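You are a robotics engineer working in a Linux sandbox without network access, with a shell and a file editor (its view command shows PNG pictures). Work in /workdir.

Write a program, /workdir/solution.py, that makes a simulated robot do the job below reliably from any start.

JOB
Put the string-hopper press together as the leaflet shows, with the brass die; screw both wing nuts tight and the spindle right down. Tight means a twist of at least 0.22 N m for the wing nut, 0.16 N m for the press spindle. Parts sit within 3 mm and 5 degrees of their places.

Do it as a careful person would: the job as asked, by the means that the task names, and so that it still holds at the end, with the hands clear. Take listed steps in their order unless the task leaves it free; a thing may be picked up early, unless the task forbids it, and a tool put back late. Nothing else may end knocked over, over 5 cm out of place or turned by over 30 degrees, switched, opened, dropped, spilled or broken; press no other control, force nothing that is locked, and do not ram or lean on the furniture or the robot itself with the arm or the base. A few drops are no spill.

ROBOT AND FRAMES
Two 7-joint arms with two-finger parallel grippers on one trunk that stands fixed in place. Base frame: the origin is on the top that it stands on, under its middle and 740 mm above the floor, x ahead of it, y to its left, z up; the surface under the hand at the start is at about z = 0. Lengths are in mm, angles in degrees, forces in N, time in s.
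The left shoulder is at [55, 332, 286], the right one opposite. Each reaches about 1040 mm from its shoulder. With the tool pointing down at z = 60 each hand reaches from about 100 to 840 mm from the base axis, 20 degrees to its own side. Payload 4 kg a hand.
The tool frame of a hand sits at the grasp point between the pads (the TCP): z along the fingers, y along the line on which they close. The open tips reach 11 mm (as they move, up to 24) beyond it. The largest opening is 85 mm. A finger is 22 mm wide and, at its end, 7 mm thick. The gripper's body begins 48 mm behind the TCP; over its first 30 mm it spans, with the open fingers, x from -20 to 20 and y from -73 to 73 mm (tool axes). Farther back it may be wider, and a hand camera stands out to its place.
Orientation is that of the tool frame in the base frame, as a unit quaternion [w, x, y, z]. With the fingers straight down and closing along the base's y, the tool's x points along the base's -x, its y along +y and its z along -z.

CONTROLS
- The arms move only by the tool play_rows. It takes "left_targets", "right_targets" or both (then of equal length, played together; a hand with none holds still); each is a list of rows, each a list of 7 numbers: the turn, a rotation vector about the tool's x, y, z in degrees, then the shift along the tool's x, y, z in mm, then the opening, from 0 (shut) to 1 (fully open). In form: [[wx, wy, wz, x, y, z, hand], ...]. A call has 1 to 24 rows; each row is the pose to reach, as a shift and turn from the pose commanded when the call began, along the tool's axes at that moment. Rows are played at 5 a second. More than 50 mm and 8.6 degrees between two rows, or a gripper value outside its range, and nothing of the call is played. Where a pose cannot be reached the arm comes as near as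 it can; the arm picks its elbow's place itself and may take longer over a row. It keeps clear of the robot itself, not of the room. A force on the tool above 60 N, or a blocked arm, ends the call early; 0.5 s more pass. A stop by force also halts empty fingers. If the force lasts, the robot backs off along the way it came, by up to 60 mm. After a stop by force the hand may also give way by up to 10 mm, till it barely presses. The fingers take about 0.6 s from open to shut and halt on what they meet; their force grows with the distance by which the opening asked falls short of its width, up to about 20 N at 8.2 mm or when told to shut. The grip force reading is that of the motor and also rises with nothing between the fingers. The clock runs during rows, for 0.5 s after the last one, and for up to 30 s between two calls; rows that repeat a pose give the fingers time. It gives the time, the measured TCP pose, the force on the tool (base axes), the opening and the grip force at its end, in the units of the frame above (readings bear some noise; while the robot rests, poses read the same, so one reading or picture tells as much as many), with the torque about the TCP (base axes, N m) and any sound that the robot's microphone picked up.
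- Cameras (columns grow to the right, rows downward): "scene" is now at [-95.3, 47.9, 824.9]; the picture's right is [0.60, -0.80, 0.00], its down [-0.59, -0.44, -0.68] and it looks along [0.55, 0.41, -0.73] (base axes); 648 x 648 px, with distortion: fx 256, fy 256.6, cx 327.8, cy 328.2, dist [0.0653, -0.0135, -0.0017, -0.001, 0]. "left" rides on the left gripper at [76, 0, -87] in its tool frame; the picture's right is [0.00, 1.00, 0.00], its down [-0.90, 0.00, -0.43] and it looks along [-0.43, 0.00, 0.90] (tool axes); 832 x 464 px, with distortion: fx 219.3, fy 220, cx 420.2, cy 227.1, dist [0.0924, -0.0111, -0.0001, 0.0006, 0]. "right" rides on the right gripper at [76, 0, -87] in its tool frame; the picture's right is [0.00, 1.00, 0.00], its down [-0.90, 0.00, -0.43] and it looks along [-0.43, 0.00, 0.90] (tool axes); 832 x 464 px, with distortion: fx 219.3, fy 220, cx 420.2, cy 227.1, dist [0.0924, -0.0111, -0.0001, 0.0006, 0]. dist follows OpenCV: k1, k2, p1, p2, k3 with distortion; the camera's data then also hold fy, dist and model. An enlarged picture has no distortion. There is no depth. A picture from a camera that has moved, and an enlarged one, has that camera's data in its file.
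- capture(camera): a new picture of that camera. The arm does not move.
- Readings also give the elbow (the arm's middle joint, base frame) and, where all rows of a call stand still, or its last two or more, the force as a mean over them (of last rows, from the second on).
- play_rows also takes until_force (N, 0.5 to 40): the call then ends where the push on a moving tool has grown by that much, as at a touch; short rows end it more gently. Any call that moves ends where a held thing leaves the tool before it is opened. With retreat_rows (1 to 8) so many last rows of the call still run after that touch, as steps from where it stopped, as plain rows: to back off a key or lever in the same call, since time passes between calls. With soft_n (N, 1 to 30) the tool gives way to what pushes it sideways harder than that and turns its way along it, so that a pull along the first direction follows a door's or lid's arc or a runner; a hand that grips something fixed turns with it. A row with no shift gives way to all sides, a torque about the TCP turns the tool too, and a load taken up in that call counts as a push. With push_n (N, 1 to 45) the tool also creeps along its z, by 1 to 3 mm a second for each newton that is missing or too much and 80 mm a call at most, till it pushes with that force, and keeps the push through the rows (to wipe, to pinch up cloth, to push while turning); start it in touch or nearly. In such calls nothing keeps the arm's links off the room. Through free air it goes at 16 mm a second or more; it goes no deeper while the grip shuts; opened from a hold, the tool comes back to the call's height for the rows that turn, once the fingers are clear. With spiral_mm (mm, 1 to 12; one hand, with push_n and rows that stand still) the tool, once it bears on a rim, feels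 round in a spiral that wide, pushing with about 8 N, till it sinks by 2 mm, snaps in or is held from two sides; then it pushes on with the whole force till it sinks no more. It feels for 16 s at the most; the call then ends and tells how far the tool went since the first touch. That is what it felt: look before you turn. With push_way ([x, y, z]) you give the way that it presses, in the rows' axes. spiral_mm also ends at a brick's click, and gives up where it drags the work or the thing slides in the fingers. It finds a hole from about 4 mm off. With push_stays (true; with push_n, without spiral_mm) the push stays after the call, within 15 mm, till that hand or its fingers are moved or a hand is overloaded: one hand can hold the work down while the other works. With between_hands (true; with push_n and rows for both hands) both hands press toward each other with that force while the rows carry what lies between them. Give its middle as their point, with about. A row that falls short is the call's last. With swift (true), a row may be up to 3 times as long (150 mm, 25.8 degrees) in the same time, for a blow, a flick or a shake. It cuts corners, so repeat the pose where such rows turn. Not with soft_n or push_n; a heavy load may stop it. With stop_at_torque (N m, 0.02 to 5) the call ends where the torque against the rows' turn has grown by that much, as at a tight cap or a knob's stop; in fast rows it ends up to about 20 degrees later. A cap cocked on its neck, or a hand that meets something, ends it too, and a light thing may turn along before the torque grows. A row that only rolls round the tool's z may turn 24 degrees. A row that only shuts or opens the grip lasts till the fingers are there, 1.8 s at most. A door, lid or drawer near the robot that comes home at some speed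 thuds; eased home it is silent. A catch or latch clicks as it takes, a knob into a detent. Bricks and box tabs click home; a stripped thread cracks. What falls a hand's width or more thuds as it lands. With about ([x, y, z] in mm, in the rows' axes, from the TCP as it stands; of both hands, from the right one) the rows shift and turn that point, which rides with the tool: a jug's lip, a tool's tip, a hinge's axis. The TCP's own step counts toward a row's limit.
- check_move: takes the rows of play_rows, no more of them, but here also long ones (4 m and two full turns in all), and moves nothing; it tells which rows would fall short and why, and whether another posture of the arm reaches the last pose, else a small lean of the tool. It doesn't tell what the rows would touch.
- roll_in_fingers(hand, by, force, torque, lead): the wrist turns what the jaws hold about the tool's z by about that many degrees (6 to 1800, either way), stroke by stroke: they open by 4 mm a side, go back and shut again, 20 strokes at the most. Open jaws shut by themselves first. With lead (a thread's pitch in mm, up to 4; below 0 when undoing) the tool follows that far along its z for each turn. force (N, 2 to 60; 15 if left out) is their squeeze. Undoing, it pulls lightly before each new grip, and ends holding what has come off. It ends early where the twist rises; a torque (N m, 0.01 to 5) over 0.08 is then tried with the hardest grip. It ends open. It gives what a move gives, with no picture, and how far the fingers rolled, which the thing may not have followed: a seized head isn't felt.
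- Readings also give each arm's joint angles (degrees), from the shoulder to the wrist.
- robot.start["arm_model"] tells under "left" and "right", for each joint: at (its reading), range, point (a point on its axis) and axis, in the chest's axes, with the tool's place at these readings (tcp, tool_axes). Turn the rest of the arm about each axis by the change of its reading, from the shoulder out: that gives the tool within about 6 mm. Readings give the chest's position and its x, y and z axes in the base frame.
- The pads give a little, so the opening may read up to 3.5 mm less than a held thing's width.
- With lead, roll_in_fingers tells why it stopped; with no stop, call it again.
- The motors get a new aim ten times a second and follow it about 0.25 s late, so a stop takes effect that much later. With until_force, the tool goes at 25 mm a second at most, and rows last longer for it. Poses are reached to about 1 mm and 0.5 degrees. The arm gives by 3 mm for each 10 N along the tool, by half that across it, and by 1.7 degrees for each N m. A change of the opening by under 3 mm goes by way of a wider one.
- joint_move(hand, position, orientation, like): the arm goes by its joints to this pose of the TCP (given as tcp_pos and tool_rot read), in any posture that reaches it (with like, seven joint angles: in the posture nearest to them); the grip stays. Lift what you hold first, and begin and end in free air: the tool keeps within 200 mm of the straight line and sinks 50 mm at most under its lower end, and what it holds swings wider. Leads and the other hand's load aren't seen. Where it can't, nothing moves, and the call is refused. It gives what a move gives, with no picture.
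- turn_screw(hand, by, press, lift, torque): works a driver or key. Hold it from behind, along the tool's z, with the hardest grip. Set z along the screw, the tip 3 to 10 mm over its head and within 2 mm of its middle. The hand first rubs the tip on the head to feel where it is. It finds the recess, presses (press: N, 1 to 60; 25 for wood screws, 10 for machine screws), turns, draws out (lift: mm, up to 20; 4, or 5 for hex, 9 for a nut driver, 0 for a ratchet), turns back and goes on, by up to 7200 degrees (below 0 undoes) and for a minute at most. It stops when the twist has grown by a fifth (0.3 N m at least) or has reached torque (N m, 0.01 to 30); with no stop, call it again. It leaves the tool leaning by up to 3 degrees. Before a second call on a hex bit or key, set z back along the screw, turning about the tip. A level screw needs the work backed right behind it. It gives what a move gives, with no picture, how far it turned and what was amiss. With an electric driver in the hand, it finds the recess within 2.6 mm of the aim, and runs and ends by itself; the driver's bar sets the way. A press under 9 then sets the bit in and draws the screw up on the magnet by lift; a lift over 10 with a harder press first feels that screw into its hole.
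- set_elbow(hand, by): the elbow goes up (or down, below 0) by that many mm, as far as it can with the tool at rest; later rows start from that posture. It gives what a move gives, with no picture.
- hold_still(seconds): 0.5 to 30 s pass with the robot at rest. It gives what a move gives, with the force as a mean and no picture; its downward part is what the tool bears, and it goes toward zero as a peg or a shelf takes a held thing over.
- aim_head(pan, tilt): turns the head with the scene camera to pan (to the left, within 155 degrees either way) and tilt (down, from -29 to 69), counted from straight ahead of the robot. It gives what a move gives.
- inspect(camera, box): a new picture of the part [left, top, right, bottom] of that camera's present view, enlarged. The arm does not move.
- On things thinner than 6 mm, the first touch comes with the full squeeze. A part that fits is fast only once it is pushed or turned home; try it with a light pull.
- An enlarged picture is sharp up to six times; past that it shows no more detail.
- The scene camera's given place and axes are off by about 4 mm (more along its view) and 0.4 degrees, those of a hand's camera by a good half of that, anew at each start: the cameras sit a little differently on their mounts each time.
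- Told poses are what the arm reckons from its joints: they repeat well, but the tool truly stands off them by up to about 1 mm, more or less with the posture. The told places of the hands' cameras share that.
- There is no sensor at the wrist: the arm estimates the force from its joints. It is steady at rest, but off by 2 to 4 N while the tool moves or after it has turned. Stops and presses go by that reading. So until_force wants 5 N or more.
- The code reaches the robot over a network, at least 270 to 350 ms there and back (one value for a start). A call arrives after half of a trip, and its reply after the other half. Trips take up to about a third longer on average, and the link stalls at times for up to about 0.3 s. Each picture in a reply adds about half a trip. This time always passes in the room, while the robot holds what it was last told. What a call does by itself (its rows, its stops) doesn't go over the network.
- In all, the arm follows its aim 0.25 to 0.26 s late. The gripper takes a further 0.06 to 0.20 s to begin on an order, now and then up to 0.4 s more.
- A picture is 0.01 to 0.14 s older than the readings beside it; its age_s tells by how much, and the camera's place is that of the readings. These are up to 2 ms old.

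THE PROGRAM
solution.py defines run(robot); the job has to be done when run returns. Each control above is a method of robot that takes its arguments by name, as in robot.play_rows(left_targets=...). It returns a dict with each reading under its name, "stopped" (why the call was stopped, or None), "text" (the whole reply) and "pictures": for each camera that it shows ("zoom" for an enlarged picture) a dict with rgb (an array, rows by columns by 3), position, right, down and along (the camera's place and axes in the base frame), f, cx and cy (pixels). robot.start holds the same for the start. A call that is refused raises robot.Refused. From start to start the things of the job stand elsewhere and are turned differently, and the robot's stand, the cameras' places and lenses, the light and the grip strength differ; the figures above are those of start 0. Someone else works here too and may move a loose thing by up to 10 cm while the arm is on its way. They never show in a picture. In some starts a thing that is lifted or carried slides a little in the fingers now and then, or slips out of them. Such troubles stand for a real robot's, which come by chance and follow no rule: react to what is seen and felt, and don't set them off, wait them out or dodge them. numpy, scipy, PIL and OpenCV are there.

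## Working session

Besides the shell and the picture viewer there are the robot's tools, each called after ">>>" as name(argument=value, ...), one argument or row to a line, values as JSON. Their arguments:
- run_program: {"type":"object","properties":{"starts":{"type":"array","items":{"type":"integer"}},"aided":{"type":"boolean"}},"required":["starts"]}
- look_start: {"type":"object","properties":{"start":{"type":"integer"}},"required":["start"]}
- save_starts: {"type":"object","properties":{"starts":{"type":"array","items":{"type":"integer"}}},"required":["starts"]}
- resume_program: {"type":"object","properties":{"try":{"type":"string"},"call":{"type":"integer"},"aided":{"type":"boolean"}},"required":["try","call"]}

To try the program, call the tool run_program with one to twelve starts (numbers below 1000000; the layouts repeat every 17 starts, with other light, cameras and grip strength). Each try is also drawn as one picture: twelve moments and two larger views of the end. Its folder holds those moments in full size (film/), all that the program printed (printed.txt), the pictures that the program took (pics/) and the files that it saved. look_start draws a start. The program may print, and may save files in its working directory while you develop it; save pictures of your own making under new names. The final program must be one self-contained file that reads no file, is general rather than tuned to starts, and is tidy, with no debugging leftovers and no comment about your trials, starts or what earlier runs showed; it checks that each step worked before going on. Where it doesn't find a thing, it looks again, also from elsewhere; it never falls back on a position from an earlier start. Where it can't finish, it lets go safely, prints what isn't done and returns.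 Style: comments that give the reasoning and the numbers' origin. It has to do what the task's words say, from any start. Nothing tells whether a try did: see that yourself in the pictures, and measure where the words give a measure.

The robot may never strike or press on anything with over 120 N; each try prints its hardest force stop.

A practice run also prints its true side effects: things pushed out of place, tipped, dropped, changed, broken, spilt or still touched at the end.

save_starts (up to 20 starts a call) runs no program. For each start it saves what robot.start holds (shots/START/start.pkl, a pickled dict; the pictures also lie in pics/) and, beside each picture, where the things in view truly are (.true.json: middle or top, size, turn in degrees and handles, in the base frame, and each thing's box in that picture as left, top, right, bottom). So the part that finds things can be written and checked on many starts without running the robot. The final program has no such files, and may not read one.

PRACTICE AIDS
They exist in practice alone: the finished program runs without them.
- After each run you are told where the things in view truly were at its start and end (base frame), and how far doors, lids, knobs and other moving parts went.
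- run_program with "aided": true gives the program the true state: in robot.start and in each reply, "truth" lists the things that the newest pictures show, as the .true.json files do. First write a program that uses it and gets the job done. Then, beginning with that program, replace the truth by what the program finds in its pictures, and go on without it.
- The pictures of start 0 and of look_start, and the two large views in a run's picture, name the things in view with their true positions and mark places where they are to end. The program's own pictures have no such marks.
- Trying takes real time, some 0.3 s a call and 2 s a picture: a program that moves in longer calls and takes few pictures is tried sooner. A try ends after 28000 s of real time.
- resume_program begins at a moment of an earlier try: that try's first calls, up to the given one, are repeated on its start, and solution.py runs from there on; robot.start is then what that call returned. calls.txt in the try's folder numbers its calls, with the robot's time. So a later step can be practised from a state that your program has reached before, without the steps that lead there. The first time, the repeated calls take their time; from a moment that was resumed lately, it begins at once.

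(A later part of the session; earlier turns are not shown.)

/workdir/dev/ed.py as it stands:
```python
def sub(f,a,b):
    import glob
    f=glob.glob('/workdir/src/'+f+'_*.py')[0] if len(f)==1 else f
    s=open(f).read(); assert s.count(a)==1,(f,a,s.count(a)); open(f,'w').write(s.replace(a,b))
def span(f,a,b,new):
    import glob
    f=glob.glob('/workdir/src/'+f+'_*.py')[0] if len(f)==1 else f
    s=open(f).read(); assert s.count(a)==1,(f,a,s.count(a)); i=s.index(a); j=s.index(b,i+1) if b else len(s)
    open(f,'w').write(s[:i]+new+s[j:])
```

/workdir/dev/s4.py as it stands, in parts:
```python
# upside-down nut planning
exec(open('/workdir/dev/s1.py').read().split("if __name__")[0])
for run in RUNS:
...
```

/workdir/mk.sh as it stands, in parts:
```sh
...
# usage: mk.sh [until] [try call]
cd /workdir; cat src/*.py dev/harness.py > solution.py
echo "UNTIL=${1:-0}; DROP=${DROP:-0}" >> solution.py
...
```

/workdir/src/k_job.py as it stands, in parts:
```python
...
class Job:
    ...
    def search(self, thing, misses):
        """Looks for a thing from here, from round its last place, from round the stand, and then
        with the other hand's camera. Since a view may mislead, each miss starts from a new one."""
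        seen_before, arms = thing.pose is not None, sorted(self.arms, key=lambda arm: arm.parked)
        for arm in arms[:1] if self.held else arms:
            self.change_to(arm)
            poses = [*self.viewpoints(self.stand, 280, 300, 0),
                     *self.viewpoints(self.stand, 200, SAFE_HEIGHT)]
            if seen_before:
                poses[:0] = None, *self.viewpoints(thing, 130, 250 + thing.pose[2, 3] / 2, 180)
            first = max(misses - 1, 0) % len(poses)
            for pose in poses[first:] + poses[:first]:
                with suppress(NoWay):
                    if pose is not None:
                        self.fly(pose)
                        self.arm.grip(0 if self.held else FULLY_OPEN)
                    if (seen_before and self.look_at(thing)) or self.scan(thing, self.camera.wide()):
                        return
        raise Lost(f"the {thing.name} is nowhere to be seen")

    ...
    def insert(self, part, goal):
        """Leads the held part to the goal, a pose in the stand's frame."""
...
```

```bash
cd /workdir; python3 - <<'E'
import sys,glob; sys.path.insert(0,'/workdir/dev')
from ed import *
s=open('src/k_job.py').read().replace('seen_before','known'); open('src/k_job.py','w').write(s)
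fs=sorted(glob.glob('src/*.py'))
for f in fs:
    s=open(f).read().strip('\n'); open(f,'w').write(s+('\n' if f==fs[-1] else '\n\n\n'))
E
cat src/*.py > solution.py; awk 'length>100' solution.py; python3 -c "import solution"; wc solution.py; sed -n '/^class Job/,$p' solution.py | sed -n '150,420p'
```

```text
 1782 11215 91568 solution.py
        shape, others = self.room.shape_and_others(self.stand)
        if self.held:
            others.append((self.held.shape, self.arm.pose @ inverse(self.grasp.pose)))
        middle = apply(self.stand.pose, point)
        # It stands upright, but seems to lean by as much as the camera's told axes are off.
        fit = refitted(shape, self.stand.pose, self.camera.close_up(middle, radius),
                       [0.8, 0.8, 0.5, 0.3, 0.3, 0.4], [4, 4, 0.5, 0.3, 0.3, 3],
                       others, shift(*middle))
        if fit.match < self.stand.least_match:
            self.stand.found = False
            raise Trouble("the stand is not where it was")
        upright = turn(z=heading(fit.pose[:, 0]))
        self.room.place(self.stand, shift(*apply(fit.pose, point)) @ upright @ shift(*-point))

    def measure_grasp(self):
        """Finds how the held part sits between the fingers, where it may have slid and swung."""
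        shape, pose = self.held.shape, self.arm.pose @ inverse(self.grasp.pose)
        view = self.camera.close_up(apply(pose, shape.points), 5)
        pads = self.arm.pose @ shift(z=tips_ahead(self.grasp.width) - 7)
        fit = refitted(shape, pose, view, [0.4, 0.3, 0.4, 0.7, 1, 0.7], [3, 0.5, 3, 2, 10, 2],
                       frame=pads)
        if fit.match < self.held.least_match - 0.1 and fit.seen > 0.4:
            raise Trouble("it has shifted in the fingers")
        self.grasp = self.grasp._replace(pose=inverse(fit.pose) @ self.arm.pose)

    def height_on_press(self, part):
        """How far above its seat the part is seen to stand; infinite if beside it or askew."""
        pose = inverse(self.stand.pose @ part.seat) @ part.pose
        slack = 15 if part.turned else 5  # mm and degrees; what is on its thread can only seem off
        aside, askew = length(apply(pose, part.shape.middle)[:2]), angle_between(pose[:3, 2], Z)
        return pose[2, 3] if max(aside, askew, -pose[2, 3]) < slack else np.inf

    # Handling.

    def fly(self, goal):
        """Takes the hand through the air to the goal."""
        self.arm.raise_elbow()
        for way in self.planner.ways(self.arm, goal, self.held, self.grasp):
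            if self.arm.can_follow(way):
                return self.arm.travel(way, mm=30 if self.held else 40)
        raise NoWay("the arm finds no way there")

    def fly_before(self, pose, stop):
        """Flies to a stop before a planned pose, which is not planned again if there is no way."""
        try:
            self.fly(stop)
        except NoWay:
            self.arm.refused.append(pose)
            raise

    def pick(self, part, grasp, pose):
        """Comes to the pose in two steps, each after a new look, and closes the fingers."""
        self.fly_before(pose, pose @ shift(z=-HOVER))
        for back, how in ((NEAR, {"mm": 20}), (0, {"mm": 5, "until_force": 2 * TOUCH})):
            # The same grasp comes every 15 degrees round a round part, so one is within 7.5.
            same = self.look_at(part) and [new for new in part.pose @ part.symmetries @ grasp.pose
                                           if within(new, pose, 8, 7.6)]
            if not same:
                raise Trouble("it is not where it was")
            pose = same[0]
            self.arm.go([pose @ shift(z=-back - NEAR), pose @ shift(z=-back)],
                        opening=self.planner.opening(part, pose, grasp.width), **how)
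        self.arm.grip(0)
        self.held, self.grasp = part, grasp._replace(pose=inverse(part.pose) @ self.arm.pose)
        part.found, self.picked_at = False, pose
        if grasp.cost == MAKESHIFT and self.arm.width > 3.5:  # a wing, the thinnest spot, has 3.9
            self.grasp = self.grasp._replace(width=self.arm.width)
        if not self.still_holding():
            self.let_go()
            raise Trouble("the fingers did not close on it")

    def still_holding(self):
        return abs(self.arm.width - self.grasp.width) < 3

    def let_go(self):
        part, self.held = self.held, None
        part.pose = self.arm.pose @ inverse(self.grasp.pose)
        width = max(self.grasp.width, self.arm.width)
        self.arm.grip(self.planner.opening(part, self.arm.pose, width))
        self.arm.go([self.arm.pose @ shift(z=-NEAR)], mm=15)

    def lower(self, pose):
        """Goes down toward the pose until the held part touches."""
        stopped = self.arm.move([pose], mm=2.5, until_force=TOUCH)
        if not self.still_holding():
            raise Trouble(stopped or "it slipped out")

    def put(self, part):
        """Takes the held part to the press, or to the table if this grasp doesn't get it there."""
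        move = self.planner.next_move(part, (self.arm, self.grasp))
        if move.to_press:
            self.insert(part, inverse(self.stand.pose) @ move.goal @ inverse(self.grasp.pose))
        else:
            self.set_down(move.goal)

    def set_down(self, pose):
        self.fly_before(pose, shift(z=20) @ pose)
        self.lower(shift(z=-6) @ pose)
        self.let_go()

    def insert(self, part, goal):
        """Leads the held part to the goal, a pose in the stand's frame."""
        end = goal[2, 3] - part.seat[2, 3]

        def tool_at(height):
            return self.stand.pose @ shift(z=height - end) @ goal @ self.grasp.pose

        def held_up():
            return self.arm.pose[2, 3] > tool_at(end + 3)[2, 3]

        # The part and its place are seen from the same pose, so that errors of the camera cancel.
        self.fly_before(tool_at(end), tool_at(part.entry + 25))
        self.arm.settle()
        self.measure_grasp()
        self.measure_stand(apply(part.seat, part.entry * Z), part.shape.radius + 25)
        self.arm.go_exactly(tool_at(part.entry + 4))
        self.lower(tool_at(end if end > part.loose + 1 else end - 4))
        if held_up() and part.shape is not NUT:  # a nut hardly sinks onto its stud
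            self.arm.feel_down()
        if held_up():
            raise Trouble("it met something on its way in")
        if part.shape is NUT:
            self.start_thread(part)
        self.let_go()

    # Screwing.

    def stroke(self, part, grasp, angle, torque=SNUG, degrees=8):
        """Turns the part in the fingers clockwise and follows its thread down. Returns how far,
        and whether the torque was reached."""
        start = self.arm.aim
        axis = place_of(start @ inverse(grasp.pose))
        poses = [turned_about(axis, shift(z=-part.pitch * a / 360) @ turn(z=-a), start)
                 for a in np.linspace(0, angle, 2 + int(angle / degrees))[1:]]
        stopped = self.arm.move(poses, degrees=degrees, stop_at_torque=torque)
        if stopped and "torque" not in stopped:
            raise Trouble(stopped)
        return (heading(start[:, 0]) - heading(self.arm.pose[:, 0]) + 90) % 360 - 90, bool(stopped)

    def start_thread(self, nut):
        """Gives the held nut half a turn and tries with a light pull whether it has caught."""
        turned, _ = self.stroke(nut, self.grasp, 180)
        if not self.arm.move([shift(z=6) @ self.arm.aim], mm=1, until_force=TOUCH):
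            raise Trouble("its thread did not catch")
        nut.turned = turned

    def screw_down(self, part):
        """Turns a part that stands on its thread, half a turn to each grip, until it is tight."""
        grasp, opening, clear = part.grasps[0], 54.0, shift(z=24)  # free of wings and of the handle

        def reckoned_height():
            return max(0, part.loose - part.pitch * part.turned / 360)

        def seen_height():
            self.arm.settle()
            self.measure_stand(apply(part.seat, part.entry * Z), 70)
            return self.height_on_press(part) if self.look_at(part) else np.inf

        def tool_at(angle):
            start = self.planner.stroke_start(self.arm, part, reckoned_height())
            return start @ turn(z=-angle) @ grasp.pose

        at, snug = 180, False
        self.change_to(self.planner.screwing_arm(part))
        self.fly(shift(z=NEAR) @ tool_at(at))
        self.arm.grip(opening)
        if seen_height() > part.loose + SEEN_TOO_HIGH:
            raise Trouble("it does not stand on its thread")
        angle = heading(tool_at(0)[:, 0]) - heading(part.pose[:, 0])
        for _ in range(50):  # it takes about 13 full strokes
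            back = 45 if snug else 12
            angle = (angle + back) % 180 - back  # the part is the same after half a turn
            self.arm.go([*(clear @ tool_at(a) for a in np.linspace(at, angle, 3)), tool_at(angle)],
                        mm=15, degrees=12)
            self.arm.grip(0)
            if self.arm.width < grasp.width - 3:
                raise Trouble("the fingers did not close on it")
            # The fresh grip after a stroke that ended snug tries, slowly, for the full torque.
            turned, stopped = (self.stroke(part, grasp, 50, TIGHT, 3) if snug
                               else self.stroke(part, grasp, max(180 - angle, 30)))
            at = angle = angle + turned
            part.turned += turned
            self.arm.grip(opening)
            if snug and stopped:
                break
            snug = stopped
        else:
            raise Lost(f"the {part.name} does not get tight")
        self.arm.go([shift(z=NEAR) @ self.arm.pose], mm=15)
        part.pose = self.stand.pose @ part.seat
        if reckoned_height() > 2 and seen_height() > 2.5:
            raise Trouble("it is stuck before it is down")

    # The whole.

    def mount(self, part):
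        """Does what is next for the part as things stand, over and over, until it is in place."""
        misses = 0
        for _ in range(20):  # two rounds if all goes well, up to six more for each fall
            try:
                for thing in (self.stand, part):
                    if not thing.found and thing is not self.held:
                        self.search(thing, misses)
                if not self.held and self.height_on_press(part) < part.loose + SEEN_TOO_HIGH:
                    if part.pitch:
                        self.screw_down(part)
                    part.mounted, part.seat = True, inverse(self.stand.pose) @ part.pose
                    return
                if not self.held:
                    move = self.planner.next_move(part)
                    if move.arm.parked:
                        self.change_to(move.arm)
                        continue
                    self.pick(part, move.grasp, move.start)
                    misses = 0
                if misses < 3:
                    self.put(part)
                else:
                    self.set_down(self.picked_at)
            except (Trouble, self.robot.Refused) as trouble:
                print(f"{part.name}: {trouble}; trying again")
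                misses, part.found = misses + 1, False
                if not isinstance(trouble, NoWay):
                    self.recover()
        raise Lost(f"the {part.name} would not go into its place")

    def recover(self):
        """Takes note of a part that has fallen, and gets the hand off whatever it has met."""
        self.arm.settle()
        if self.held and not self.still_holding():
            x, y, _ = place_of(self.arm.pose)
            self.held.pose, self.held = shift(x, y) @ self.held.rests[0], None
        if not self.held and self.arm.opening == 0:
            self.arm.grip(self.arm.width + FINGER_PLAY)
        away = shift(z=15) @ self.arm.pose if self.held else self.arm.pose @ shift(z=-30)
        with suppress(Trouble):
            self.arm.go([away], mm=10)

    def finish(self):
        """Leaves nothing in the hand, and the hand clear of everything."""
        if self.held:
            self.set_down(self.picked_at)
        self.fly(self.arm.over(place_of(self.arm.pose), SAFE_HEIGHT))


def run(robot):
    things, job = things_in_order(), None
    try:
        job = Job(robot, things)
        job.survey()
        for part in things[1:]:
            job.mount(part)
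    except (Trouble, Lost, robot.Refused) as reason:
        print(f"Stopped: {reason}")
    try:
        if job:
            job.finish()
    except (Trouble, robot.Refused) as reason:
        print(f"The hand could not be taken clear: {reason}")
    undone = [part.name for part in things[1:] if not part.mounted]
    print("Not done: " + ", ".join(undone) if undone else "The press is put together and tight.")
```

>>> run_program(
  starts=[18,24,31,33,100,102,104,106,107,108,113,114],
)

```text
start 18: the program ran to its end; ended at 308 s after 257 calls; force stops 0; side effects: none; picture: runs/034_start18/film.png
truly, at the start (base frame, mm): press stand middle [332.0, 585.0, 97.0], turned 72.0 degrees; brass die middle [448.0, 735.0, 8.0], turned -45.0 degrees; press barrel middle [589.0, 630.0, 28.0], turned -105.0 degrees; wooden piston middle [528.0, 685.0, 36.0], turned -20.0 degrees; press bridge middle [493.0, 443.0, 11.0], turned 160.0 degrees; wing nut middle [217.0, 342.0, 12.0], turned -23.0 degrees; wing nut middle [379.0, 376.0, 12.0], turned -35.0 degrees; press spindle middle [392.0, 224.0, 13.0], turned -124.0 degrees; leaflet middle [252.0, -122.0, 133.0], turned -136.0 degrees; brown mailer tuck flap middle [166.0, 4.0, 2.0], turned to -0.0 degrees (shut 90.0, open 0.0); brown mailer left lid wing middle [184.0, 137.0, 2.0], turned to 0.0 degrees (shut 90.0, open 0.0); spindle holder middle [318.0, 325.0, 26.0], turned -135.0 degrees; leaflet middle [601.0, 240.0, 133.0], turned -131.0 degrees; brown mailer lid middle [108.0, 62.0, 2.0], turned to -0.0 degrees (shut 90.0, open 0.0); star die middle [626.0, 548.0, 8.0], turned 45.0 degrees; brown mailer left back ear middle [129.0, 206.0, 2.0], turned to 0.0 degrees (shut 90.0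, open 0.0)
truly, at the end (base frame, mm): press stand middle [332.0, 585.0, 97.0], turned 72.0 degrees; press barrel middle [589.0, 630.0, 28.0], turned -105.0 degrees; press bridge middle [493.0, 443.0, 11.0], turned 160.0 degrees; wing nut middle [217.0, 342.0, 12.0], turned -23.0 degrees; press spindle middle [392.0, 224.0, 13.0], turned -124.0 degrees; leaflet middle [252.0, -122.0, 133.0], turned -136.0 degrees
truly, parts that move: brown mailer tuck flap turns from 90 (shut) to 0 (open) degrees: -0 at the start, -0 to -0 on the way, -0 at the end; brown mailer left lid wing turns from 90 (shut) to 0 (open) degrees: 0 at the start, 0 to 0 on the way, 0 at the end; brown mailer lid turns from 90 (shut) to 0 (open) degrees: -0 at the start, -0 to -0 on the way, -0 at the end; brown mailer left back ear turns from 90 (shut) to 0 (open) degrees: 0 at the start, 0 to 0 on the way, 0 at the end; brown mailer back wall turns from 90 (shut) to 0 (open) degrees: -0 at the start, -0 to -0 on the way, -0 at the end
Stopped: the stand is nowhere to be seen
Not done: brass die, barrel, piston, bridge, wing nut, wing nut, spindle

start 24: the program ran to its end; ended at 1153 s after 576 calls; force stops 0; side effects: none; picture: runs/034_start24/film.png
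truly, at the start (base frame, mm): press stand middle [357.0, 548.0, 97.0], turned -135.0 degrees; brass die middle [477.0, 729.0, 8.0], turned 121.0 degrees; press barrel middle [305.0, 661.0, 28.0], turned 42.0 degrees; wooden piston middle [587.0, 699.0, 36.0], turned -87.0 degrees; press bridge middle [435.0, 419.0, 11.0], turned -102.0 degrees; wing nut middle [77.0, 462.0, 12.0], turned -120.0 degrees; wing nut middle [205.0, 490.0, 12.0], turned 158.0 degrees; press spindle middle [344.0, 266.0, 13.0], turned 104.0 degrees; leaflet middle [218.0, -91.0, 133.0], turned -135.0 degrees; brown mailer tuck flap middle [130.0, 39.0, 2.0], turned to -0.0 degrees (shut 90.0, open 0.0); leaflet middle [610.0, 284.0, 133.0], turned -136.0 degrees; brown mailer left lid wing middle [149.0, 172.0, 2.0], turned to 0.0 degrees (shut 90.0, open 0.0); spindle holder middle [283.0, 361.0, 26.0], turned -135.0 degrees
truly, at the end (base frame, mm): press stand middle [357.0, 548.0, 97.0], turned -135.0 degrees; brass die middle [357.0, 547.0, 74.0], turned 121.0 degrees; press barrel middle [357.0, 547.0, 97.0], turned -100.0 degrees; wooden piston middle [358.0, 547.0, 105.0], turned -112.0 degrees; press bridge middle [357.0, 547.0, 180.0], turned -135.0 degrees; wing nut middle [306.0, 497.0, 197.0], turned -89.0 degrees; wing nut middle [408.0, 599.0, 197.0], turned 93.0 degrees; press spindle middle [357.0, 547.0, 188.0], turned 39.0 degrees; spindle holder middle [283.0, 361.0, 26.0], turned -135.0 degrees; star die middle [591.0, 583.0, 8.0], turned 45.0 degrees; leaflet middle [218.0, -91.0, 133.0], turned -135.0 degrees
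truly, parts that move: brown mailer tuck flap turns from 90 (shut) to 0 (open) degrees: -0 at the start, -0 to -0 on the way, -0 at the end; brown mailer left lid wing turns from 90 (shut) to 0 (open) degrees: 0 at the start, 0 to 0 on the way, 0 at the end; brown mailer left inner wall turns from 90 (shut) to 0 (open) degrees: 0 at the start, 0 to 0 on the way, 0 at the end; brown mailer left wall top turns from 90 (shut) to 0 (open) degrees: 0 at the start, 0 to 0 on the way, 0 at the end; brown mailer left front ear turns from 90 (shut) to 0 (open) degrees: -0 at the start, -0 to -0 on the way, -0 at the end; brown mailer left outer wall turns from 90 (shut) to 0 (open) degrees: -0 at the start, -0 to -0 on the way, -0 at the end; brown mailer left back ear turns from 90 (shut) to 0 (open) degrees: 0 at the start, 0 to 0 on the way, 0 at the end; brown mailer front wall turns from 90 (shut) to 0 (open) degrees: 0 at the start, 0 to 0 on the way, 0 at the end
barrel: stopped in row 8 (left hand): the held thing left the tool; the commanded pose is now the measured one; trying again
piston: it is not where it was; trying again
The press is put together and tight.

start 31: the program ran to its end; ended at 1367 s after 623 calls; force stops 0; side effects: none; picture: runs/034_start31/film.png
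truly, at the start (base frame, mm): press stand middle [343.0, 616.0, 97.0], turned 50.0 degrees; brass die middle [444.0, 795.0, 8.0], turned -108.0 degrees; press barrel middle [234.0, 705.0, 28.0], turned -45.0 degrees; wooden piston middle [304.0, 759.0, 36.0], turned -138.0 degrees; press bridge middle [436.0, 474.0, 11.0], turned 53.0 degrees; wing nut middle [179.0, 532.0, 12.0], turned -177.0 degrees; wing nut middle [236.0, 427.0, 12.0], turned 171.0 degrees; press spindle middle [398.0, 296.0, 13.0], turned -111.0 degrees; leaflet middle [218.0, -91.0, 133.0], turned -135.0 degrees; brown mailer tuck flap middle [130.0, 39.0, 2.0], turned to -0.0 degrees (shut 90.0, open 0.0); brown mailer left lid wing middle [149.0, 172.0, 2.0], turned to 0.0 degrees (shut 90.0, open 0.0); brown mailer lid middle [72.0, 97.0, 2.0], turned to -0.0 degrees (shut 90.0, open 0.0); spindle holder middle [283.0, 361.0, 26.0], turned -135.0 degrees
truly, at the end (base frame, mm): press stand middle [342.0, 617.0, 97.0], turned 50.0 degrees; brass die middle [343.0, 617.0, 74.0], turned -178.0 degrees; press barrel middle [343.0, 617.0, 97.0], turned -115.0 degrees; wooden piston middle [342.0, 617.0, 105.0], turned -88.0 degrees; press bridge middle [342.0, 618.0, 180.0], turned 50.0 degrees; wing nut middle [296.0, 562.0, 197.0], turned 108.0 degrees; wing nut middle [389.0, 672.0, 197.0], turned 113.0 degrees; press spindle middle [342.0, 618.0, 188.0], turned -115.0 degrees; spindle holder middle [283.0, 361.0, 26.0], turned -135.0 degrees; leaflet middle [218.0, -91.0, 133.0], turned -135.0 degrees; star die middle [591.0, 583.0, 8.0], turned 45.0 degrees
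truly, parts that move: brown mailer tuck flap turns from 90 (shut) to 0 (open) degrees: -0 at the start, -0 to -0 on the way, -0 at the end; brown mailer left lid wing turns from 90 (shut) to 0 (open) degrees: 0 at the start, 0 to 0 on the way, 0 at the end; brown mailer lid turns from 90 (shut) to 0 (open) degrees: -0 at the start, -0 to -0 on the way, -0 at the end; brown mailer left inner wall turns from 90 (shut) to 0 (open) degrees: 0 at the start, 0 to 0 on the way, 0 at the end; brown mailer left front ear turns from 90 (shut) to 0 (open) degrees: -0 at the start, -0 to -0 on the way, -0 at the end; brown mailer left outer wall turns from 90 (shut) to 0 (open) degrees: -0 at the start, -0 to -0 on the way, -0 at the end; brown mailer left back ear turns from 90 (shut) to 0 (open) degrees: 0 at the start, 0 to 0 on the way, 0 at the end; brown mailer left wall top turns from 90 (shut) to 0 (open) degrees: 0 at the start, 0 to 0 on the way, 0 at the end
bridge: stopped in row 6 (left hand): the held thing left the tool; the commanded pose is now the measured one; trying again
wing nut: the fingers did not close on it; trying again
The press is put together and tight.

start 33: the simulator could not run this start; take another

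start 100: the program ran to its end; ended at 1080 s after 515 calls; force stops 0; side effects: none; picture: runs/034_start100/film.png
truly, at the start (base frame, mm): press stand middle [368.0, 592.0, 97.0], turned -142.0 degrees; brass die middle [446.0, 740.0, 8.0], turned -55.0 degrees; press barrel middle [193.0, 629.0, 28.0], turned -126.0 degrees; wooden piston middle [408.0, 834.0, 36.0], turned 1.0 degrees; press bridge middle [461.0, 473.0, 11.0], turned 16.0 degrees; wing nut middle [137.0, 420.0, 12.0], turned 98.0 degrees; wing nut middle [227.0, 476.0, 12.0], turned -150.0 degrees; press spindle middle [346.0, 298.0, 13.0], turned 136.0 degrees; leaflet middle [218.0, -91.0, 133.0], turned -135.0 degrees; brown mailer tuck flap middle [130.0, 39.0, 2.0], turned to -0.0 degrees (shut 90.0, open 0.0); brown mailer left lid wing middle [149.0, 172.0, 2.0], turned to 0.0 degrees (shut 90.0, open 0.0); spindle holder middle [283.0, 361.0, 26.0], turned -135.0 degrees; brown mailer lid middle [72.0, 97.0, 2.0], turned to -0.0 degrees (shut 90.0, open 0.0); brown mailer left back ear middle [94.0, 242.0, 2.0], turned to 0.0 degrees (shut 90.0, open 0.0); brown mailer left inner wall middle [88.0, 356.0, 2.0], turned to 0.0 degrees (shut 90.0, open 0.0)
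truly, at the end (base frame, mm): press stand middle [368.0, 592.0, 97.0], turned -142.0 degrees; brass die middle [368.0, 593.0, 74.0], turned -32.0 degrees; press barrel middle [368.0, 592.0, 97.0], turned 167.0 degrees; wooden piston middle [368.0, 592.0, 105.0], turned 39.0 degrees; press bridge middle [369.0, 594.0, 180.0], turned 38.0 degrees; wing nut middle [425.0, 637.0, 197.0], turned -84.0 degrees; wing nut middle [312.0, 548.0, 197.0], turned 81.0 degrees; press spindle middle [369.0, 594.0, 188.0], turned -173.0 degrees; spindle holder middle [283.0, 361.0, 26.0], turned -135.0 degrees; star die middle [591.0, 583.0, 8.0], turned 45.0 degrees; leaflet middle [218.0, -91.0, 133.0], turned -135.0 degrees
truly, parts that move: brown mailer tuck flap turns from 90 (shut) to 0 (open) degrees: -0 at the start, -0 to -0 on the way, -0 at the end; brown mailer left lid wing turns from 90 (shut) to 0 (open) degrees: 0 at the start, 0 to 0 on the way, 0 at the end; brown mailer lid turns from 90 (shut) to 0 (open) degrees: -0 at the start, -0 to -0 on the way, -0 at the end; brown mailer left back ear turns from 90 (shut) to 0 (open) degrees: 0 at the start, 0 to 0 on the way, 0 at the end; brown mailer left inner wall turns from 90 (shut) to 0 (open) degrees: 0 at the start, 0 to 0 on the way, 0 at the end; brown mailer left wall top turns from 90 (shut) to 0 (open) degrees: 0 at the start, 0 to 0 on the way, 0 at the end; brown mailer left front ear turns from 90 (shut) to 0 (open) degrees: -0 at the start, -0 to -0 on the way, -0 at the end; brown mailer left outer wall turns from 90 (shut) to 0 (open) degrees: -0 at the start, -0 to -0 on the way, -0 at the end
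The press is put together and tight.

start 102: the program ran to its end; ended at 1425 s after 688 calls; force stops 0; side effects: none; picture: runs/034_start102/film.png
truly, at the start (base frame, mm): press stand middle [366.0, 555.0, 97.0], turned 59.0 degrees; brass die middle [234.0, 669.0, 8.0], turned -90.0 degrees; press barrel middle [324.0, 732.0, 28.0], turned -16.0 degrees; wooden piston middle [420.0, 772.0, 36.0], turned -31.0 degrees; press bridge middle [458.0, 406.0, 11.0], turned -146.0 degrees; wing nut middle [105.0, 493.0, 12.0], turned 120.0 degrees; wing nut middle [197.0, 391.0, 12.0], turned 101.0 degrees; press spindle middle [293.0, 274.0, 13.0], turned 10.0 degrees; leaflet middle [218.0, -91.0, 133.0], turned -135.0 degrees; leaflet middle [557.0, 259.0, 133.0], turned -132.0 degrees; spindle holder middle [347.0, 303.0, 26.0], turned -120.0 degrees; brown mailer tuck flap middle [130.0, 39.0, 2.0], turned to -0.0 degrees (shut 90.0, open 0.0); brown mailer left lid wing middle [149.0, 172.0, 2.0], turned to 0.0 degrees (shut 90.0, open 0.0)
truly, at the end (base frame, mm): press stand middle [366.0, 555.0, 97.0], turned 59.0 degrees; brass die middle [366.0, 555.0, 74.0], turned -136.0 degrees; press barrel middle [366.0, 555.0, 97.0], turned -32.0 degrees; wooden piston middle [366.0, 556.0, 105.0], turned -63.0 degrees; press bridge middle [367.0, 556.0, 180.0], turned -121.0 degrees; wing nut middle [403.0, 617.0, 197.0], turned 106.0 degrees; wing nut middle [329.0, 493.0, 197.0], turned -96.0 degrees; press spindle middle [367.0, 556.0, 188.0], turned 74.0 degrees; spindle holder middle [353.0, 303.0, 26.0], turned -117.0 degrees; star die middle [591.0, 583.0, 8.0], turned 45.0 degrees; leaflet middle [218.0, -91.0,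 133.0], turned -135.0 degrees; leaflet middle [557.0, 259.0, 133.0], turned -132.0 degrees
truly, parts that move: brown mailer tuck flap turns from 90 (shut) to 0 (open) degrees: -0 at the start, -0 to -0 on the way, -0 at the end; brown mailer left lid wing turns from 90 (shut) to 0 (open) degrees: 0 at the start, 0 to 0 on the way, 0 at the end; brown mailer left inner wall turns from 90 (shut) to 0 (open) degrees: 0 at the start, 0 to 0 on the way, 0 at the end; brown mailer left front ear turns from 90 (shut) to 0 (open) degrees: -0 at the start, -0 to -0 on the way, -0 at the end; brown mailer left outer wall turns from 90 (shut) to 0 (open) degrees: -0 at the start, -0 to -0 on the way, -0 at the end; brown mailer left wall top turns from 90 (shut) to 0 (open) degrees: 0 at the start, 0 to 0 on the way, 0 at the end; brown mailer left back ear turns from 90 (shut) to 0 (open) degrees: 0 at the start, 0 to 0 on the way, 0 at the end; brown mailer back wall turns from 90 (shut) to 0 (open) degrees: -0 at the start, -0 to -0 on the way, -0 at the end
wing nut: it is not where it was; trying again
wing nut: the fingers did not close on it; trying again
The press is put together and tight.

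start 104: the program ran to its end; ended at 1046 s after 507 calls; force stops 0; side effects: none; picture: runs/034_start104/film.png
truly, at the start (base frame, mm): press stand middle [407.0, 489.0, 97.0], turned -83.0 degrees; brass die middle [438.0, 776.0, 8.0], turned 157.0 degrees; press barrel middle [509.0, 703.0, 28.0], turned 13.0 degrees; wooden piston middle [538.0, 613.0, 36.0], turned -102.0 degrees; press bridge middle [498.0, 356.0, 11.0], turned 47.0 degrees; wing nut middle [192.0, 515.0, 12.0], turned 9.0 degrees; wing nut middle [241.0, 436.0, 12.0], turned 157.0 degrees; press spindle middle [295.0, 198.0, 13.0], turned 69.0 degrees; leaflet middle [252.0, -124.0, 133.0], turned -135.0 degrees; brown mailer left lid wing middle [184.0, 137.0, 2.0], turned to 0.0 degrees (shut 90.0, open 0.0); brown mailer tuck flap middle [166.0, 4.0, 2.0], turned to -0.0 degrees (shut 90.0, open 0.0); spindle holder middle [318.0, 325.0, 26.0], turned -135.0 degrees; leaflet middle [615.0, 216.0, 133.0], turned -135.0 degrees; brown mailer lid middle [108.0, 62.0, 2.0], turned to -0.0 degrees (shut 90.0, open 0.0); star die middle [626.0, 548.0, 8.0], turned 45.0 degrees; brown mailer left back ear middle [129.0, 206.0, 2.0], turned to 0.0 degrees (shut 90.0, open 0.0)
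truly, at the end (base frame, mm): press stand middle [407.0, 489.0, 97.0], turned -83.0 degrees; brass die middle [408.0, 489.0, 74.0], turned 149.0 degrees; press barrel middle [408.0, 489.0, 97.0], turned -26.0 degrees; wooden piston middle [409.0, 490.0, 105.0], turned -140.0 degrees; press bridge middle [408.0, 489.0, 180.0], turned 97.0 degrees; wing nut middle [415.0, 417.0, 197.0], turned 68.0 degrees; wing nut middle [398.0, 560.0, 197.0], turned -88.0 degrees; press spindle middle [408.0, 489.0, 188.0], turned -176.0 degrees; spindle holder middle [318.0, 325.0, 26.0], turned -135.0 degrees; leaflet middle [252.0, -124.0, 133.0], turned -135.0 degrees; star die middle [626.0, 548.0, 8.0], turned 45.0 degrees; leaflet middle [615.0, 216.0, 133.0], turned -135.0 degrees
truly, parts that move: brown mailer left lid wing turns from 90 (shut) to 0 (open) degrees: 0 at the start, 0 to 0 on the way, 0 at the end; brown mailer tuck flap turns from 90 (shut) to 0 (open) degrees: -0 at the start, -0 to -0 on the way, -0 at the end; brown mailer lid turns from 90 (shut) to 0 (open) degrees: -0 at the start, -0 to -0 on the way, -0 at the end; brown mailer left back ear turns from 90 (shut) to 0 (open) degrees: 0 at the start, 0 to 0 on the way, 0 at the end; brown mailer left inner wall turns from 90 (shut) to 0 (open) degrees: 0 at the start, 0 to 0 on the way, 0 at the end; brown mailer left wall top turns from 90 (shut) to 0 (open) degrees: 0 at the start, 0 to 0 on the way, 0 at the end; brown mailer left front ear turns from 90 (shut) to 0 (open) degrees: -0 at the start, -0 to -0 on the way, -0 at the end; brown mailer left outer wall turns from 90 (shut) to 0 (open) degrees: -0 at the start, -0 to -0 on the way, -0 at the end
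The press is put together and tight.

start 106: the program ran to its end; ended at 1182 s after 533 calls; force stops 0; side effects: none; picture: runs/034_start106/film.png
truly, at the start (base frame, mm): press stand middle [235.0, -215.0, 97.0], turned 89.0 degrees; brass die middle [370.0, -481.0, 8.0], turned 74.0 degrees; press barrel middle [388.0, -172.0, 28.0], turned -55.0 degrees; wooden piston middle [183.0, -510.0, 36.0], turned 76.0 degrees; press bridge middle [81.0, -189.0, 11.0], turned -124.0 degrees; wing nut middle [398.0, -54.0, 12.0], turned 22.0 degrees; wing nut middle [328.0, -32.0, 12.0], turned 178.0 degrees; press spindle middle [253.0, 18.0, 12.0], turned 158.0 degrees; oil cup middle [368.0, -569.0, 14.0], turned 65.0 degrees; oil cup middle [282.0, -564.0, 14.0], turned 120.0 degrees; oil cup middle [369.0, -659.0, 14.0], turned 100.0 degrees; oil cup middle [290.0, -654.0, 14.0], turned 90.0 degrees; lotus knob middle [185.0, -575.0, 27.0], turned -90.0 degrees; oil cup middle [212.0, -649.0, 14.0], turned 75.0 degrees; brown mailer left inner wall middle [290.0, 86.0, 2.0], turned to -0.0 degrees (shut 90.0, open 0.0); brown mailer left front ear middle [376.0, 163.0, 2.0], turned to -0.0 degrees (shut 90.0, open 0.0)
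truly, at the end (base frame, mm): press stand middle [235.0, -215.0, 97.0], turned 90.0 degrees; brass die middle [236.0, -215.0, 74.0], turned 89.0 degrees; press barrel middle [235.0, -215.0, 97.0], turned -70.0 degrees; wooden piston middle [234.0, -215.0, 105.0], turned 166.0 degrees; press bridge middle [235.0, -216.0, 180.0], turned 90.0 degrees; wing nut middle [234.0, -287.0, 197.0], turned 72.0 degrees; wing nut middle [236.0, -143.0, 197.0], turned 156.0 degrees; press spindle middle [235.0, -216.0, 188.0], turned 59.0 degrees; spindle holder middle [155.0, -55.0, 26.0], turned 90.0 degrees; brown mailer middle [290.0, 280.0, 2.0], turned 90.0 degrees; brown mailer front wall middle [377.0, 280.0, 2.0], turned to -0.0 degrees (shut 90.0, open 0.0); brown mailer right outer wall middle [290.0, 406.0, 2.0], turned to -0.0 degrees (shut 90.0, open 0.0); brown mailer right front ear middle [376.0, 397.0, 2.0], turned to -0.0 degrees (shut 90.0, open 0.0); brown mailer right wall top middle [290.0, 440.0, 2.0], turned to 0.0 degrees (shut 90.0, open 0.0); brown mailer back wall middle [203.0, 280.0, 2.0], turned to 0.0 degrees (shut 90.0, open 0.0); brown mailer right back ear middle [204.0, 397.0, 2.0], turned to 0.0 degrees (shut 90.0, open 0.0)
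truly, parts that move: brown mailer left inner wall turns from 90 (shut) to 0 (open) degrees: -0 at the start, -0 to -0 on the way, -0 at the end; brown mailer left front ear turns from 90 (shut) to 0 (open) degrees: -0 at the start, -0 to -0 on the way, -0 at the end; brown mailer front wall turns from 90 (shut) to 0 (open) degrees: -0 at the start, -0 to -0 on the way, -0 at the end; brown mailer right outer wall turns from 90 (shut) to 0 (open) degrees: -0 at the start, -0 to -0 on the way, -0 at the end; brown mailer right front ear turns from 90 (shut) to 0 (open) degrees: -0 at the start, -0 to -0 on the way, -0 at the end; brown mailer right wall top turns from 90 (shut) to 0 (open) degrees: -0 at the start, -0 to -0 on the way, 0 at the end; brown mailer back wall turns from 90 (shut) to 0 (open) degrees: -0 at the start, -0 to -0 on the way, 0 at the end; brown mailer right back ear turns from 90 (shut) to 0 (open) degrees: 0 at the start, 0 to 0 on the way, 0 at the end
The press is put together and tight.

start 107: the program ran to its end; ended at 1011 s after 491 calls; force stops 0; side effects: none; picture: runs/034_start107/film.png
truly, at the start (base frame, mm): press stand middle [377.0, 602.0, 97.0], turned 119.0 degrees; brass die middle [416.0, 783.0, 8.0], turned 176.0 degrees; press barrel middle [289.0, 766.0, 28.0], turned 90.0 degrees; wooden piston middle [503.0, 724.0, 36.0], turned 162.0 degrees; press bridge middle [473.0, 410.0, 11.0], turned 31.0 degrees; wing nut middle [195.0, 467.0, 12.0], turned -20.0 degrees; wing nut middle [242.0, 529.0, 12.0], turned -53.0 degrees; press spindle middle [361.0, 301.0, 13.0], turned 37.0 degrees; leaflet middle [218.0, -91.0, 133.0], turned -135.0 degrees; brown mailer tuck flap middle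 [130.0, 39.0, 2.0], turned to -0.0 degrees (shut 90.0, open 0.0); spindle holder middle [283.0, 361.0, 26.0], turned -135.0 degrees; brown mailer left lid wing middle [149.0, 172.0, 2.0], turned to 0.0 degrees (shut 90.0, open 0.0); brown mailer lid middle [72.0, 97.0, 2.0], turned to -0.0 degrees (shut 90.0, open 0.0); leaflet middle [635.0, 358.0, 133.0], turned -135.0 degrees; brown mailer left back ear middle [94.0, 242.0, 2.0], turned to 0.0 degrees (shut 90.0, open 0.0)
truly, at the end (base frame, mm): press stand middle [377.0, 602.0, 97.0], turned 119.0 degrees; brass die middle [378.0, 602.0, 74.0], turned -170.0 degrees; press barrel middle [378.0, 603.0, 97.0], turned 103.0 degrees; wooden piston middle [378.0, 603.0, 105.0], turned 160.0 degrees; press bridge middle [378.0, 602.0, 180.0], turned -61.0 degrees; wing nut middle [412.0, 539.0, 197.0], turned 90.0 degrees; wing nut middle [343.0, 665.0, 197.0], turned -79.0 degrees; press spindle middle [378.0, 602.0, 188.0], turned 93.0 degrees; star die middle [591.0, 583.0, 8.0], turned 45.0 degrees; spindle holder middle [283.0, 361.0, 26.0], turned -135.0 degrees; leaflet middle [218.0, -91.0, 133.0], turned -135.0 degrees; oil cup middle [554.0, 810.0, 14.0], turned -105.0 degrees; leaflet middle [635.0, 358.0, 133.0], turned -135.0 degrees; lotus knob middle [629.0, 749.0, 27.0], turned 45.0 degrees
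truly, parts that move: brown mailer tuck flap turns from 90 (shut) to 0 (open) degrees: -0 at the start, -0 to -0 on the way, -0 at the end; brown mailer left lid wing turns from 90 (shut) to 0 (open) degrees: 0 at the start, 0 to 0 on the way, 0 at the end; brown mailer lid turns from 90 (shut) to 0 (open) degrees: -0 at the start, -0 to -0 on the way, -0 at the end; brown mailer left back ear turns from 90 (shut) to 0 (open) degrees: 0 at the start, 0 to 0 on the way, 0 at the end; brown mailer left inner wall turns from 90 (shut) to 0 (open) degrees: 0 at the start, 0 to 0 on the way, 0 at the end; brown mailer left outer wall turns from 90 (shut) to 0 (open) degrees: -0 at the start, -0 to -0 on the way, -0 at the end; brown mailer left front ear turns from 90 (shut) to 0 (open) degrees: -0 at the start, -0 to -0 on the way, -0 at the end; brown mailer back wall turns from 90 (shut) to 0 (open) degrees: -0 at the start, -0 to -0 on the way, -0 at the end
The press is put together and tight.

start 108: the simulator could not run this start; take another

start 113: the program ran to its end; ended at 1031 s after 489 calls; force stops 0; side effects: none; picture: runs/034_start113/film.png
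truly, at the start (base frame, mm): press stand middle [398.0, 497.0, 97.0], turned 59.0 degrees; brass die middle [335.0, 708.0, 8.0], turned 60.0 degrees; press barrel middle [430.0, 744.0, 28.0], turned 134.0 degrees; wooden piston middle [255.0, 638.0, 36.0], turned -110.0 degrees; press bridge middle [463.0, 370.0, 11.0], turned 41.0 degrees; wing nut middle [225.0, 556.0, 12.0], turned -143.0 degrees; wing nut middle [185.0, 433.0, 12.0], turned 24.0 degrees; press spindle middle [247.0, 411.0, 35.0], turned 52.0 degrees; leaflet middle [218.0, -91.0, 133.0], turned -135.0 degrees; oil cup middle [496.0, 874.0, 14.0], turned -160.0 degrees; brown mailer tuck flap middle [130.0, 39.0, 2.0], turned to -0.0 degrees (shut 90.0, open 0.0); brown mailer left lid wing middle [149.0, 172.0, 2.0], turned to 0.0 degrees (shut 90.0, open 0.0)
truly, at the end (base frame, mm): press stand middle [398.0, 496.0, 97.0], turned 59.0 degrees; brass die middle [398.0, 497.0, 74.0], turned 29.0 degrees; press barrel middle [398.0, 496.0, 97.0], turned 73.0 degrees; wooden piston middle [398.0, 496.0, 105.0], turned 159.0 degrees; press bridge middle [398.0, 496.0, 180.0], turned -122.0 degrees; wing nut middle [361.0, 435.0, 197.0], turned -118.0 degrees; wing nut middle [435.0, 558.0, 197.0], turned 81.0 degrees; press spindle middle [398.0, 496.0, 188.0], turned 90.0 degrees; spindle holder middle [284.0, 360.0, 26.0], turned -135.0 degrees; leaflet middle [608.0, 310.0, 133.0], turned -134.0 degrees; star die middle [591.0, 583.0, 8.0], turned 45.0 degrees; leaflet middle [218.0, -91.0, 133.0], turned -135.0 degrees
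truly, parts that move: brown mailer tuck flap turns from 90 (shut) to 0 (open) degrees: -0 at the start, -0 to -0 on the way, -0 at the end; brown mailer left lid wing turns from 90 (shut) to 0 (open) degrees: 0 at the start, 0 to 0 on the way, 0 at the end; brown mailer left inner wall turns from 90 (shut) to 0 (open) degrees: 0 at the start, 0 to 0 on the way, 0 at the end; brown mailer left wall top turns from 90 (shut) to 0 (open) degrees: 0 at the start, 0 to 0 on the way, 0 at the end; brown mailer left front ear turns from 90 (shut) to 0 (open) degrees: -0 at the start, -0 to -0 on the way, -0 at the end; brown mailer left outer wall turns from 90 (shut) to 0 (open) degrees: -0 at the start, -0 to -0 on the way, -0 at the end; brown mailer left back ear turns from 90 (shut) to 0 (open) degrees: 0 at the start, 0 to 0 on the way, 0 at the end; brown mailer front wall turns from 90 (shut) to 0 (open) degrees: 0 at the start, 0 to 0 on the way, 0 at the end
The press is put together and tight.

start 114: the program ran to its end; ended at 1910 s after 1064 calls; force stops 0; side effects: none; picture: runs/034_start114/film.png
truly, at the start (base frame, mm): press stand middle [402.0, 511.0, 97.0], turned -47.0 degrees; brass die middle [213.0, 527.0, 8.0], turned 129.0 degrees; press barrel middle [471.0, 631.0, 28.0], turned 167.0 degrees; wooden piston middle [560.0, 694.0, 36.0], turned -98.0 degrees; press bridge middle [450.0, 326.0, 11.0], turned -130.0 degrees; wing nut middle [298.0, 412.0, 12.0], turned 136.0 degrees; wing nut middle [192.0, 453.0, 12.0], turned -72.0 degrees; press spindle middle [346.0, 208.0, 13.0], turned 61.0 degrees; leaflet middle [252.0, -122.0, 133.0], turned -136.0 degrees; spindle holder middle [318.0, 325.0, 26.0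], turned -135.0 degrees; star die middle [626.0, 548.0, 8.0], turned 45.0 degrees; leaflet middle [672.0, 283.0, 133.0], turned -133.0 degrees; brown mailer tuck flap middle [166.0, 4.0, 2.0], turned to -0.0 degrees (shut 90.0, open 0.0); brown mailer left lid wing middle [184.0, 137.0, 2.0], turned to 0.0 degrees (shut 90.0, open 0.0); brown mailer lid middle [108.0, 62.0, 2.0], turned to -0.0 degrees (shut 90.0, open 0.0); lotus knob middle [665.0, 714.0, 27.0], turned 45.0 degrees
truly, at the end (base frame, mm): press stand middle [403.0, 512.0, 97.0], turned -47.0 degrees; brass die middle [403.0, 512.0, 74.0], turned 67.0 degrees; press barrel middle [404.0, 513.0, 97.0], turned 83.0 degrees; wooden piston middle [404.0, 513.0, 105.0], turned -172.0 degrees; press bridge middle [403.0, 512.0, 180.0], turned 133.0 degrees; wing nut middle [452.0, 459.0, 197.0], turned 68.0 degrees; wing nut middle [353.0, 564.0, 197.0], turned -81.0 degrees; press spindle middle [345.0, 209.0, 13.0], turned 61.0 degrees; spindle holder middle [318.0, 325.0, 26.0], turned -135.0 degrees; leaflet middle [252.0, -122.0, 133.0], turned -136.0 degrees; brown mailer left lid wing middle [184.0, 137.0, 2.0], turned to 0.0 degrees (shut 90.0, open 0.0); leaflet middle [672.0, 283.0, 133.0], turned -133.0 degrees; brown mailer left back ear middle [129.0, 206.0, 2.0], turned to 0.0 degrees (shut 90.0, open 0.0)
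truly, parts that move: brown mailer tuck flap turns from 90 (shut) to 0 (open) degrees: -0 at the start, -0 to -0 on the way, -0 at the end; brown mailer left lid wing turns from 90 (shut) to 0 (open) degrees: 0 at the start, 0 to 0 on the way, 0 at the end; brown mailer lid turns from 90 (shut) to 0 (open) degrees: -0 at the start, -0 to -0 on the way, -0 at the end; brown mailer left inner wall turns from 90 (shut) to 0 (open) degrees: 0 at the start, 0 to 0 on the way, 0 at the end; brown mailer left wall top turns from 90 (shut) to 0 (open) degrees: 0 at the start, 0 to 0 on the way, 0 at the end; brown mailer left front ear turns from 90 (shut) to 0 (open) degrees: -0 at the start, -0 to -0 on the way, -0 at the end; brown mailer left outer wall turns from 90 (shut) to 0 (open) degrees: -0 at the start, -0 to -0 on the way, -0 at the end; brown mailer left back ear turns from 90 (shut) to 0 (open) degrees: 0 at the start, 0 to 0 on the way, 0 at the end
barrel: stopped in row 8 (left hand): the held thing left the tool; the commanded pose is now the measured one; trying again
wing nut: stopped in row 8 (left hand): the held thing left the tool; the commanded pose is now the measured one; trying again
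wing nut: stopped in row 6 (left hand): the held thing left the tool; the commanded pose is now the measured one; trying again
spindle: it is not where it was; trying again
spindle: it is not where it was; trying again
spindle: it is not where it was; trying again
spindle: the stand is not where it was; trying again
spindle: the stand is not where it was; trying again
spindle: the stand is not where it was; trying again
spindle: it is not where it was; trying again
spindle: it is not where it was; trying again
spindle: it is not where it was; trying again
spindle: the stand is not where it was; trying again
spindle: the stand is not where it was; trying again
spindle: the stand is not where it was; trying again
spindle: the stand is not where it was; trying again
spindle: the stand is not where it was; trying again
spindle: the stand is not where it was; trying again
spindle: it is not where it was; trying again
spindle: it is not where it was; trying again
Stopped: the spindle would not go into its place
Not done: spindle
```

```bash
cd /workdir; ls runs/034_start18 runs/034_start18/pics | head -40; ls runs/034_start18/pics | wc -l; ls runs/034_start114/pics | wc -l;  head -30 runs/034_start18/calls.txt | tr '\n' ';'
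```

```text
runs/034_start18:
calls.txt
film
film.png
pics
printed.txt
solution.py

runs/034_start18/pics:
000_left.json
000_left.png
000_right.json
000_right.png
000_scene.json
000_scene.png
002_scene.json
002_scene.png
004_scene.json
004_scene.png
013_zoom.json
013_zoom.png
016_right.json
016_right.png
020_right.json
020_right.png
024_right.json
024_right.png
025_zoom.json
025_zoom.png
026_zoom.json
026_zoom.png
027_zoom.json
027_zoom.png
028_zoom.json
028_zoom.png
029_zoom.json
029_zoom.png
031_zoom.json
031_zoom.png
032_zoom.json
212
390
1 2.2 s aim_head;2 2.5 s capture;3 5.2 s aim_head;4 5.5 s capture;5 9.5 s play_rows;6 13.0 s play_rows;7 14.3 s hold_still;8 17.8 s play_rows;9 21.0 s play_rows;10 22.4 s hold_still;11 22.7 s inspect;12 24.5 s play_rows;13 25.8 s hold_still;14 26.2 s capture;15 27.8 s play_rows;16 29.1 s hold_still;17 29.5 s capture;18 31.1 s play_rows;19 32.4 s hold_still;20 32.8 s capture;21 34.3 s inspect;22 35.3 s inspect;23 36.1 s inspect;24 37.0 s inspect;25 38.0 s inspect;26 39.5 s inspect;27 41.4 s inspect;28 42.8 s inspect;29 45.6 s play_rows;30 47.0 s hold_still;
```

View /workdir/runs/034_start18/film.png

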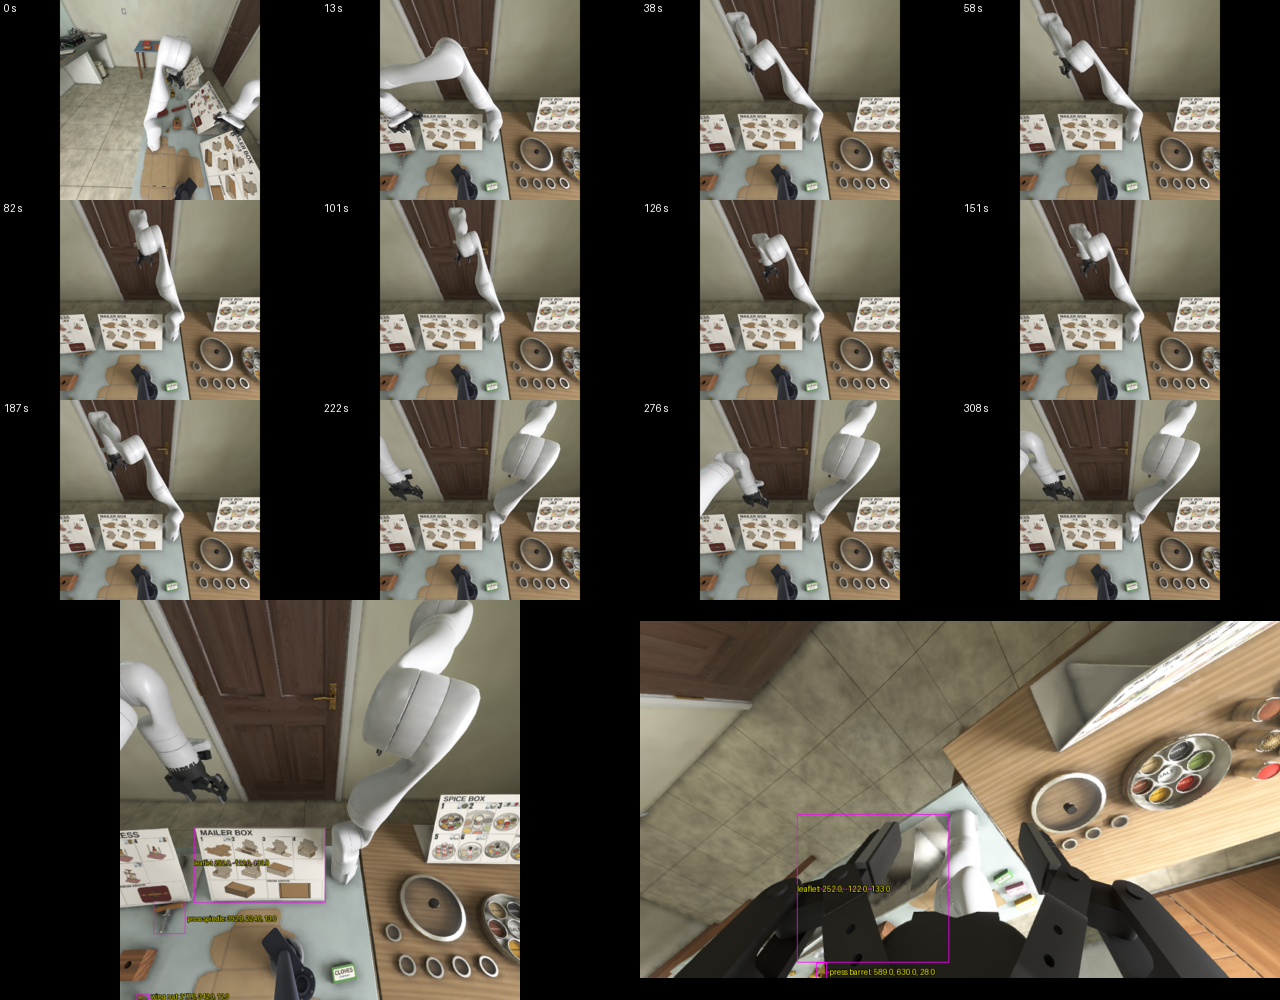

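```bash
cd /workdir; python3 - <<'E'
from PIL import Image
d='runs/034_start18/pics/'
im=Image.new('RGB',(648+640,720))
im.paste(Image.open(d+'000_scene.png'),(0,0)); im.paste(Image.open(d+'000_left.png').resize((640,357)),(648,0)); im.paste(Image.open(d+'000_right.png').resize((640,357)),(648,360)); im.save('pics/m.png')
E
ls shots; cat runs/034_start18/pics/000_scene.json | head -c 600
```

```text
0
10
11
12
13
15
17
19
2
21
26
28
3
38
4
45
5
6
8
9
{"position": [-105.2, 60.5, 826.9], "right": [0.7407, -0.6718, 0.0], "down": [-0.4808, -0.53, -0.6985], "along": [0.4693, 0.5174, -0.7156], "f": 322.3, "cx": 327.8, "cy": 328.2, "fy": 322.9, "dist": [0.0653, -0.0135, -0.0017, -0.001, 0], "model": "radial", "age_s": 0.024}
```

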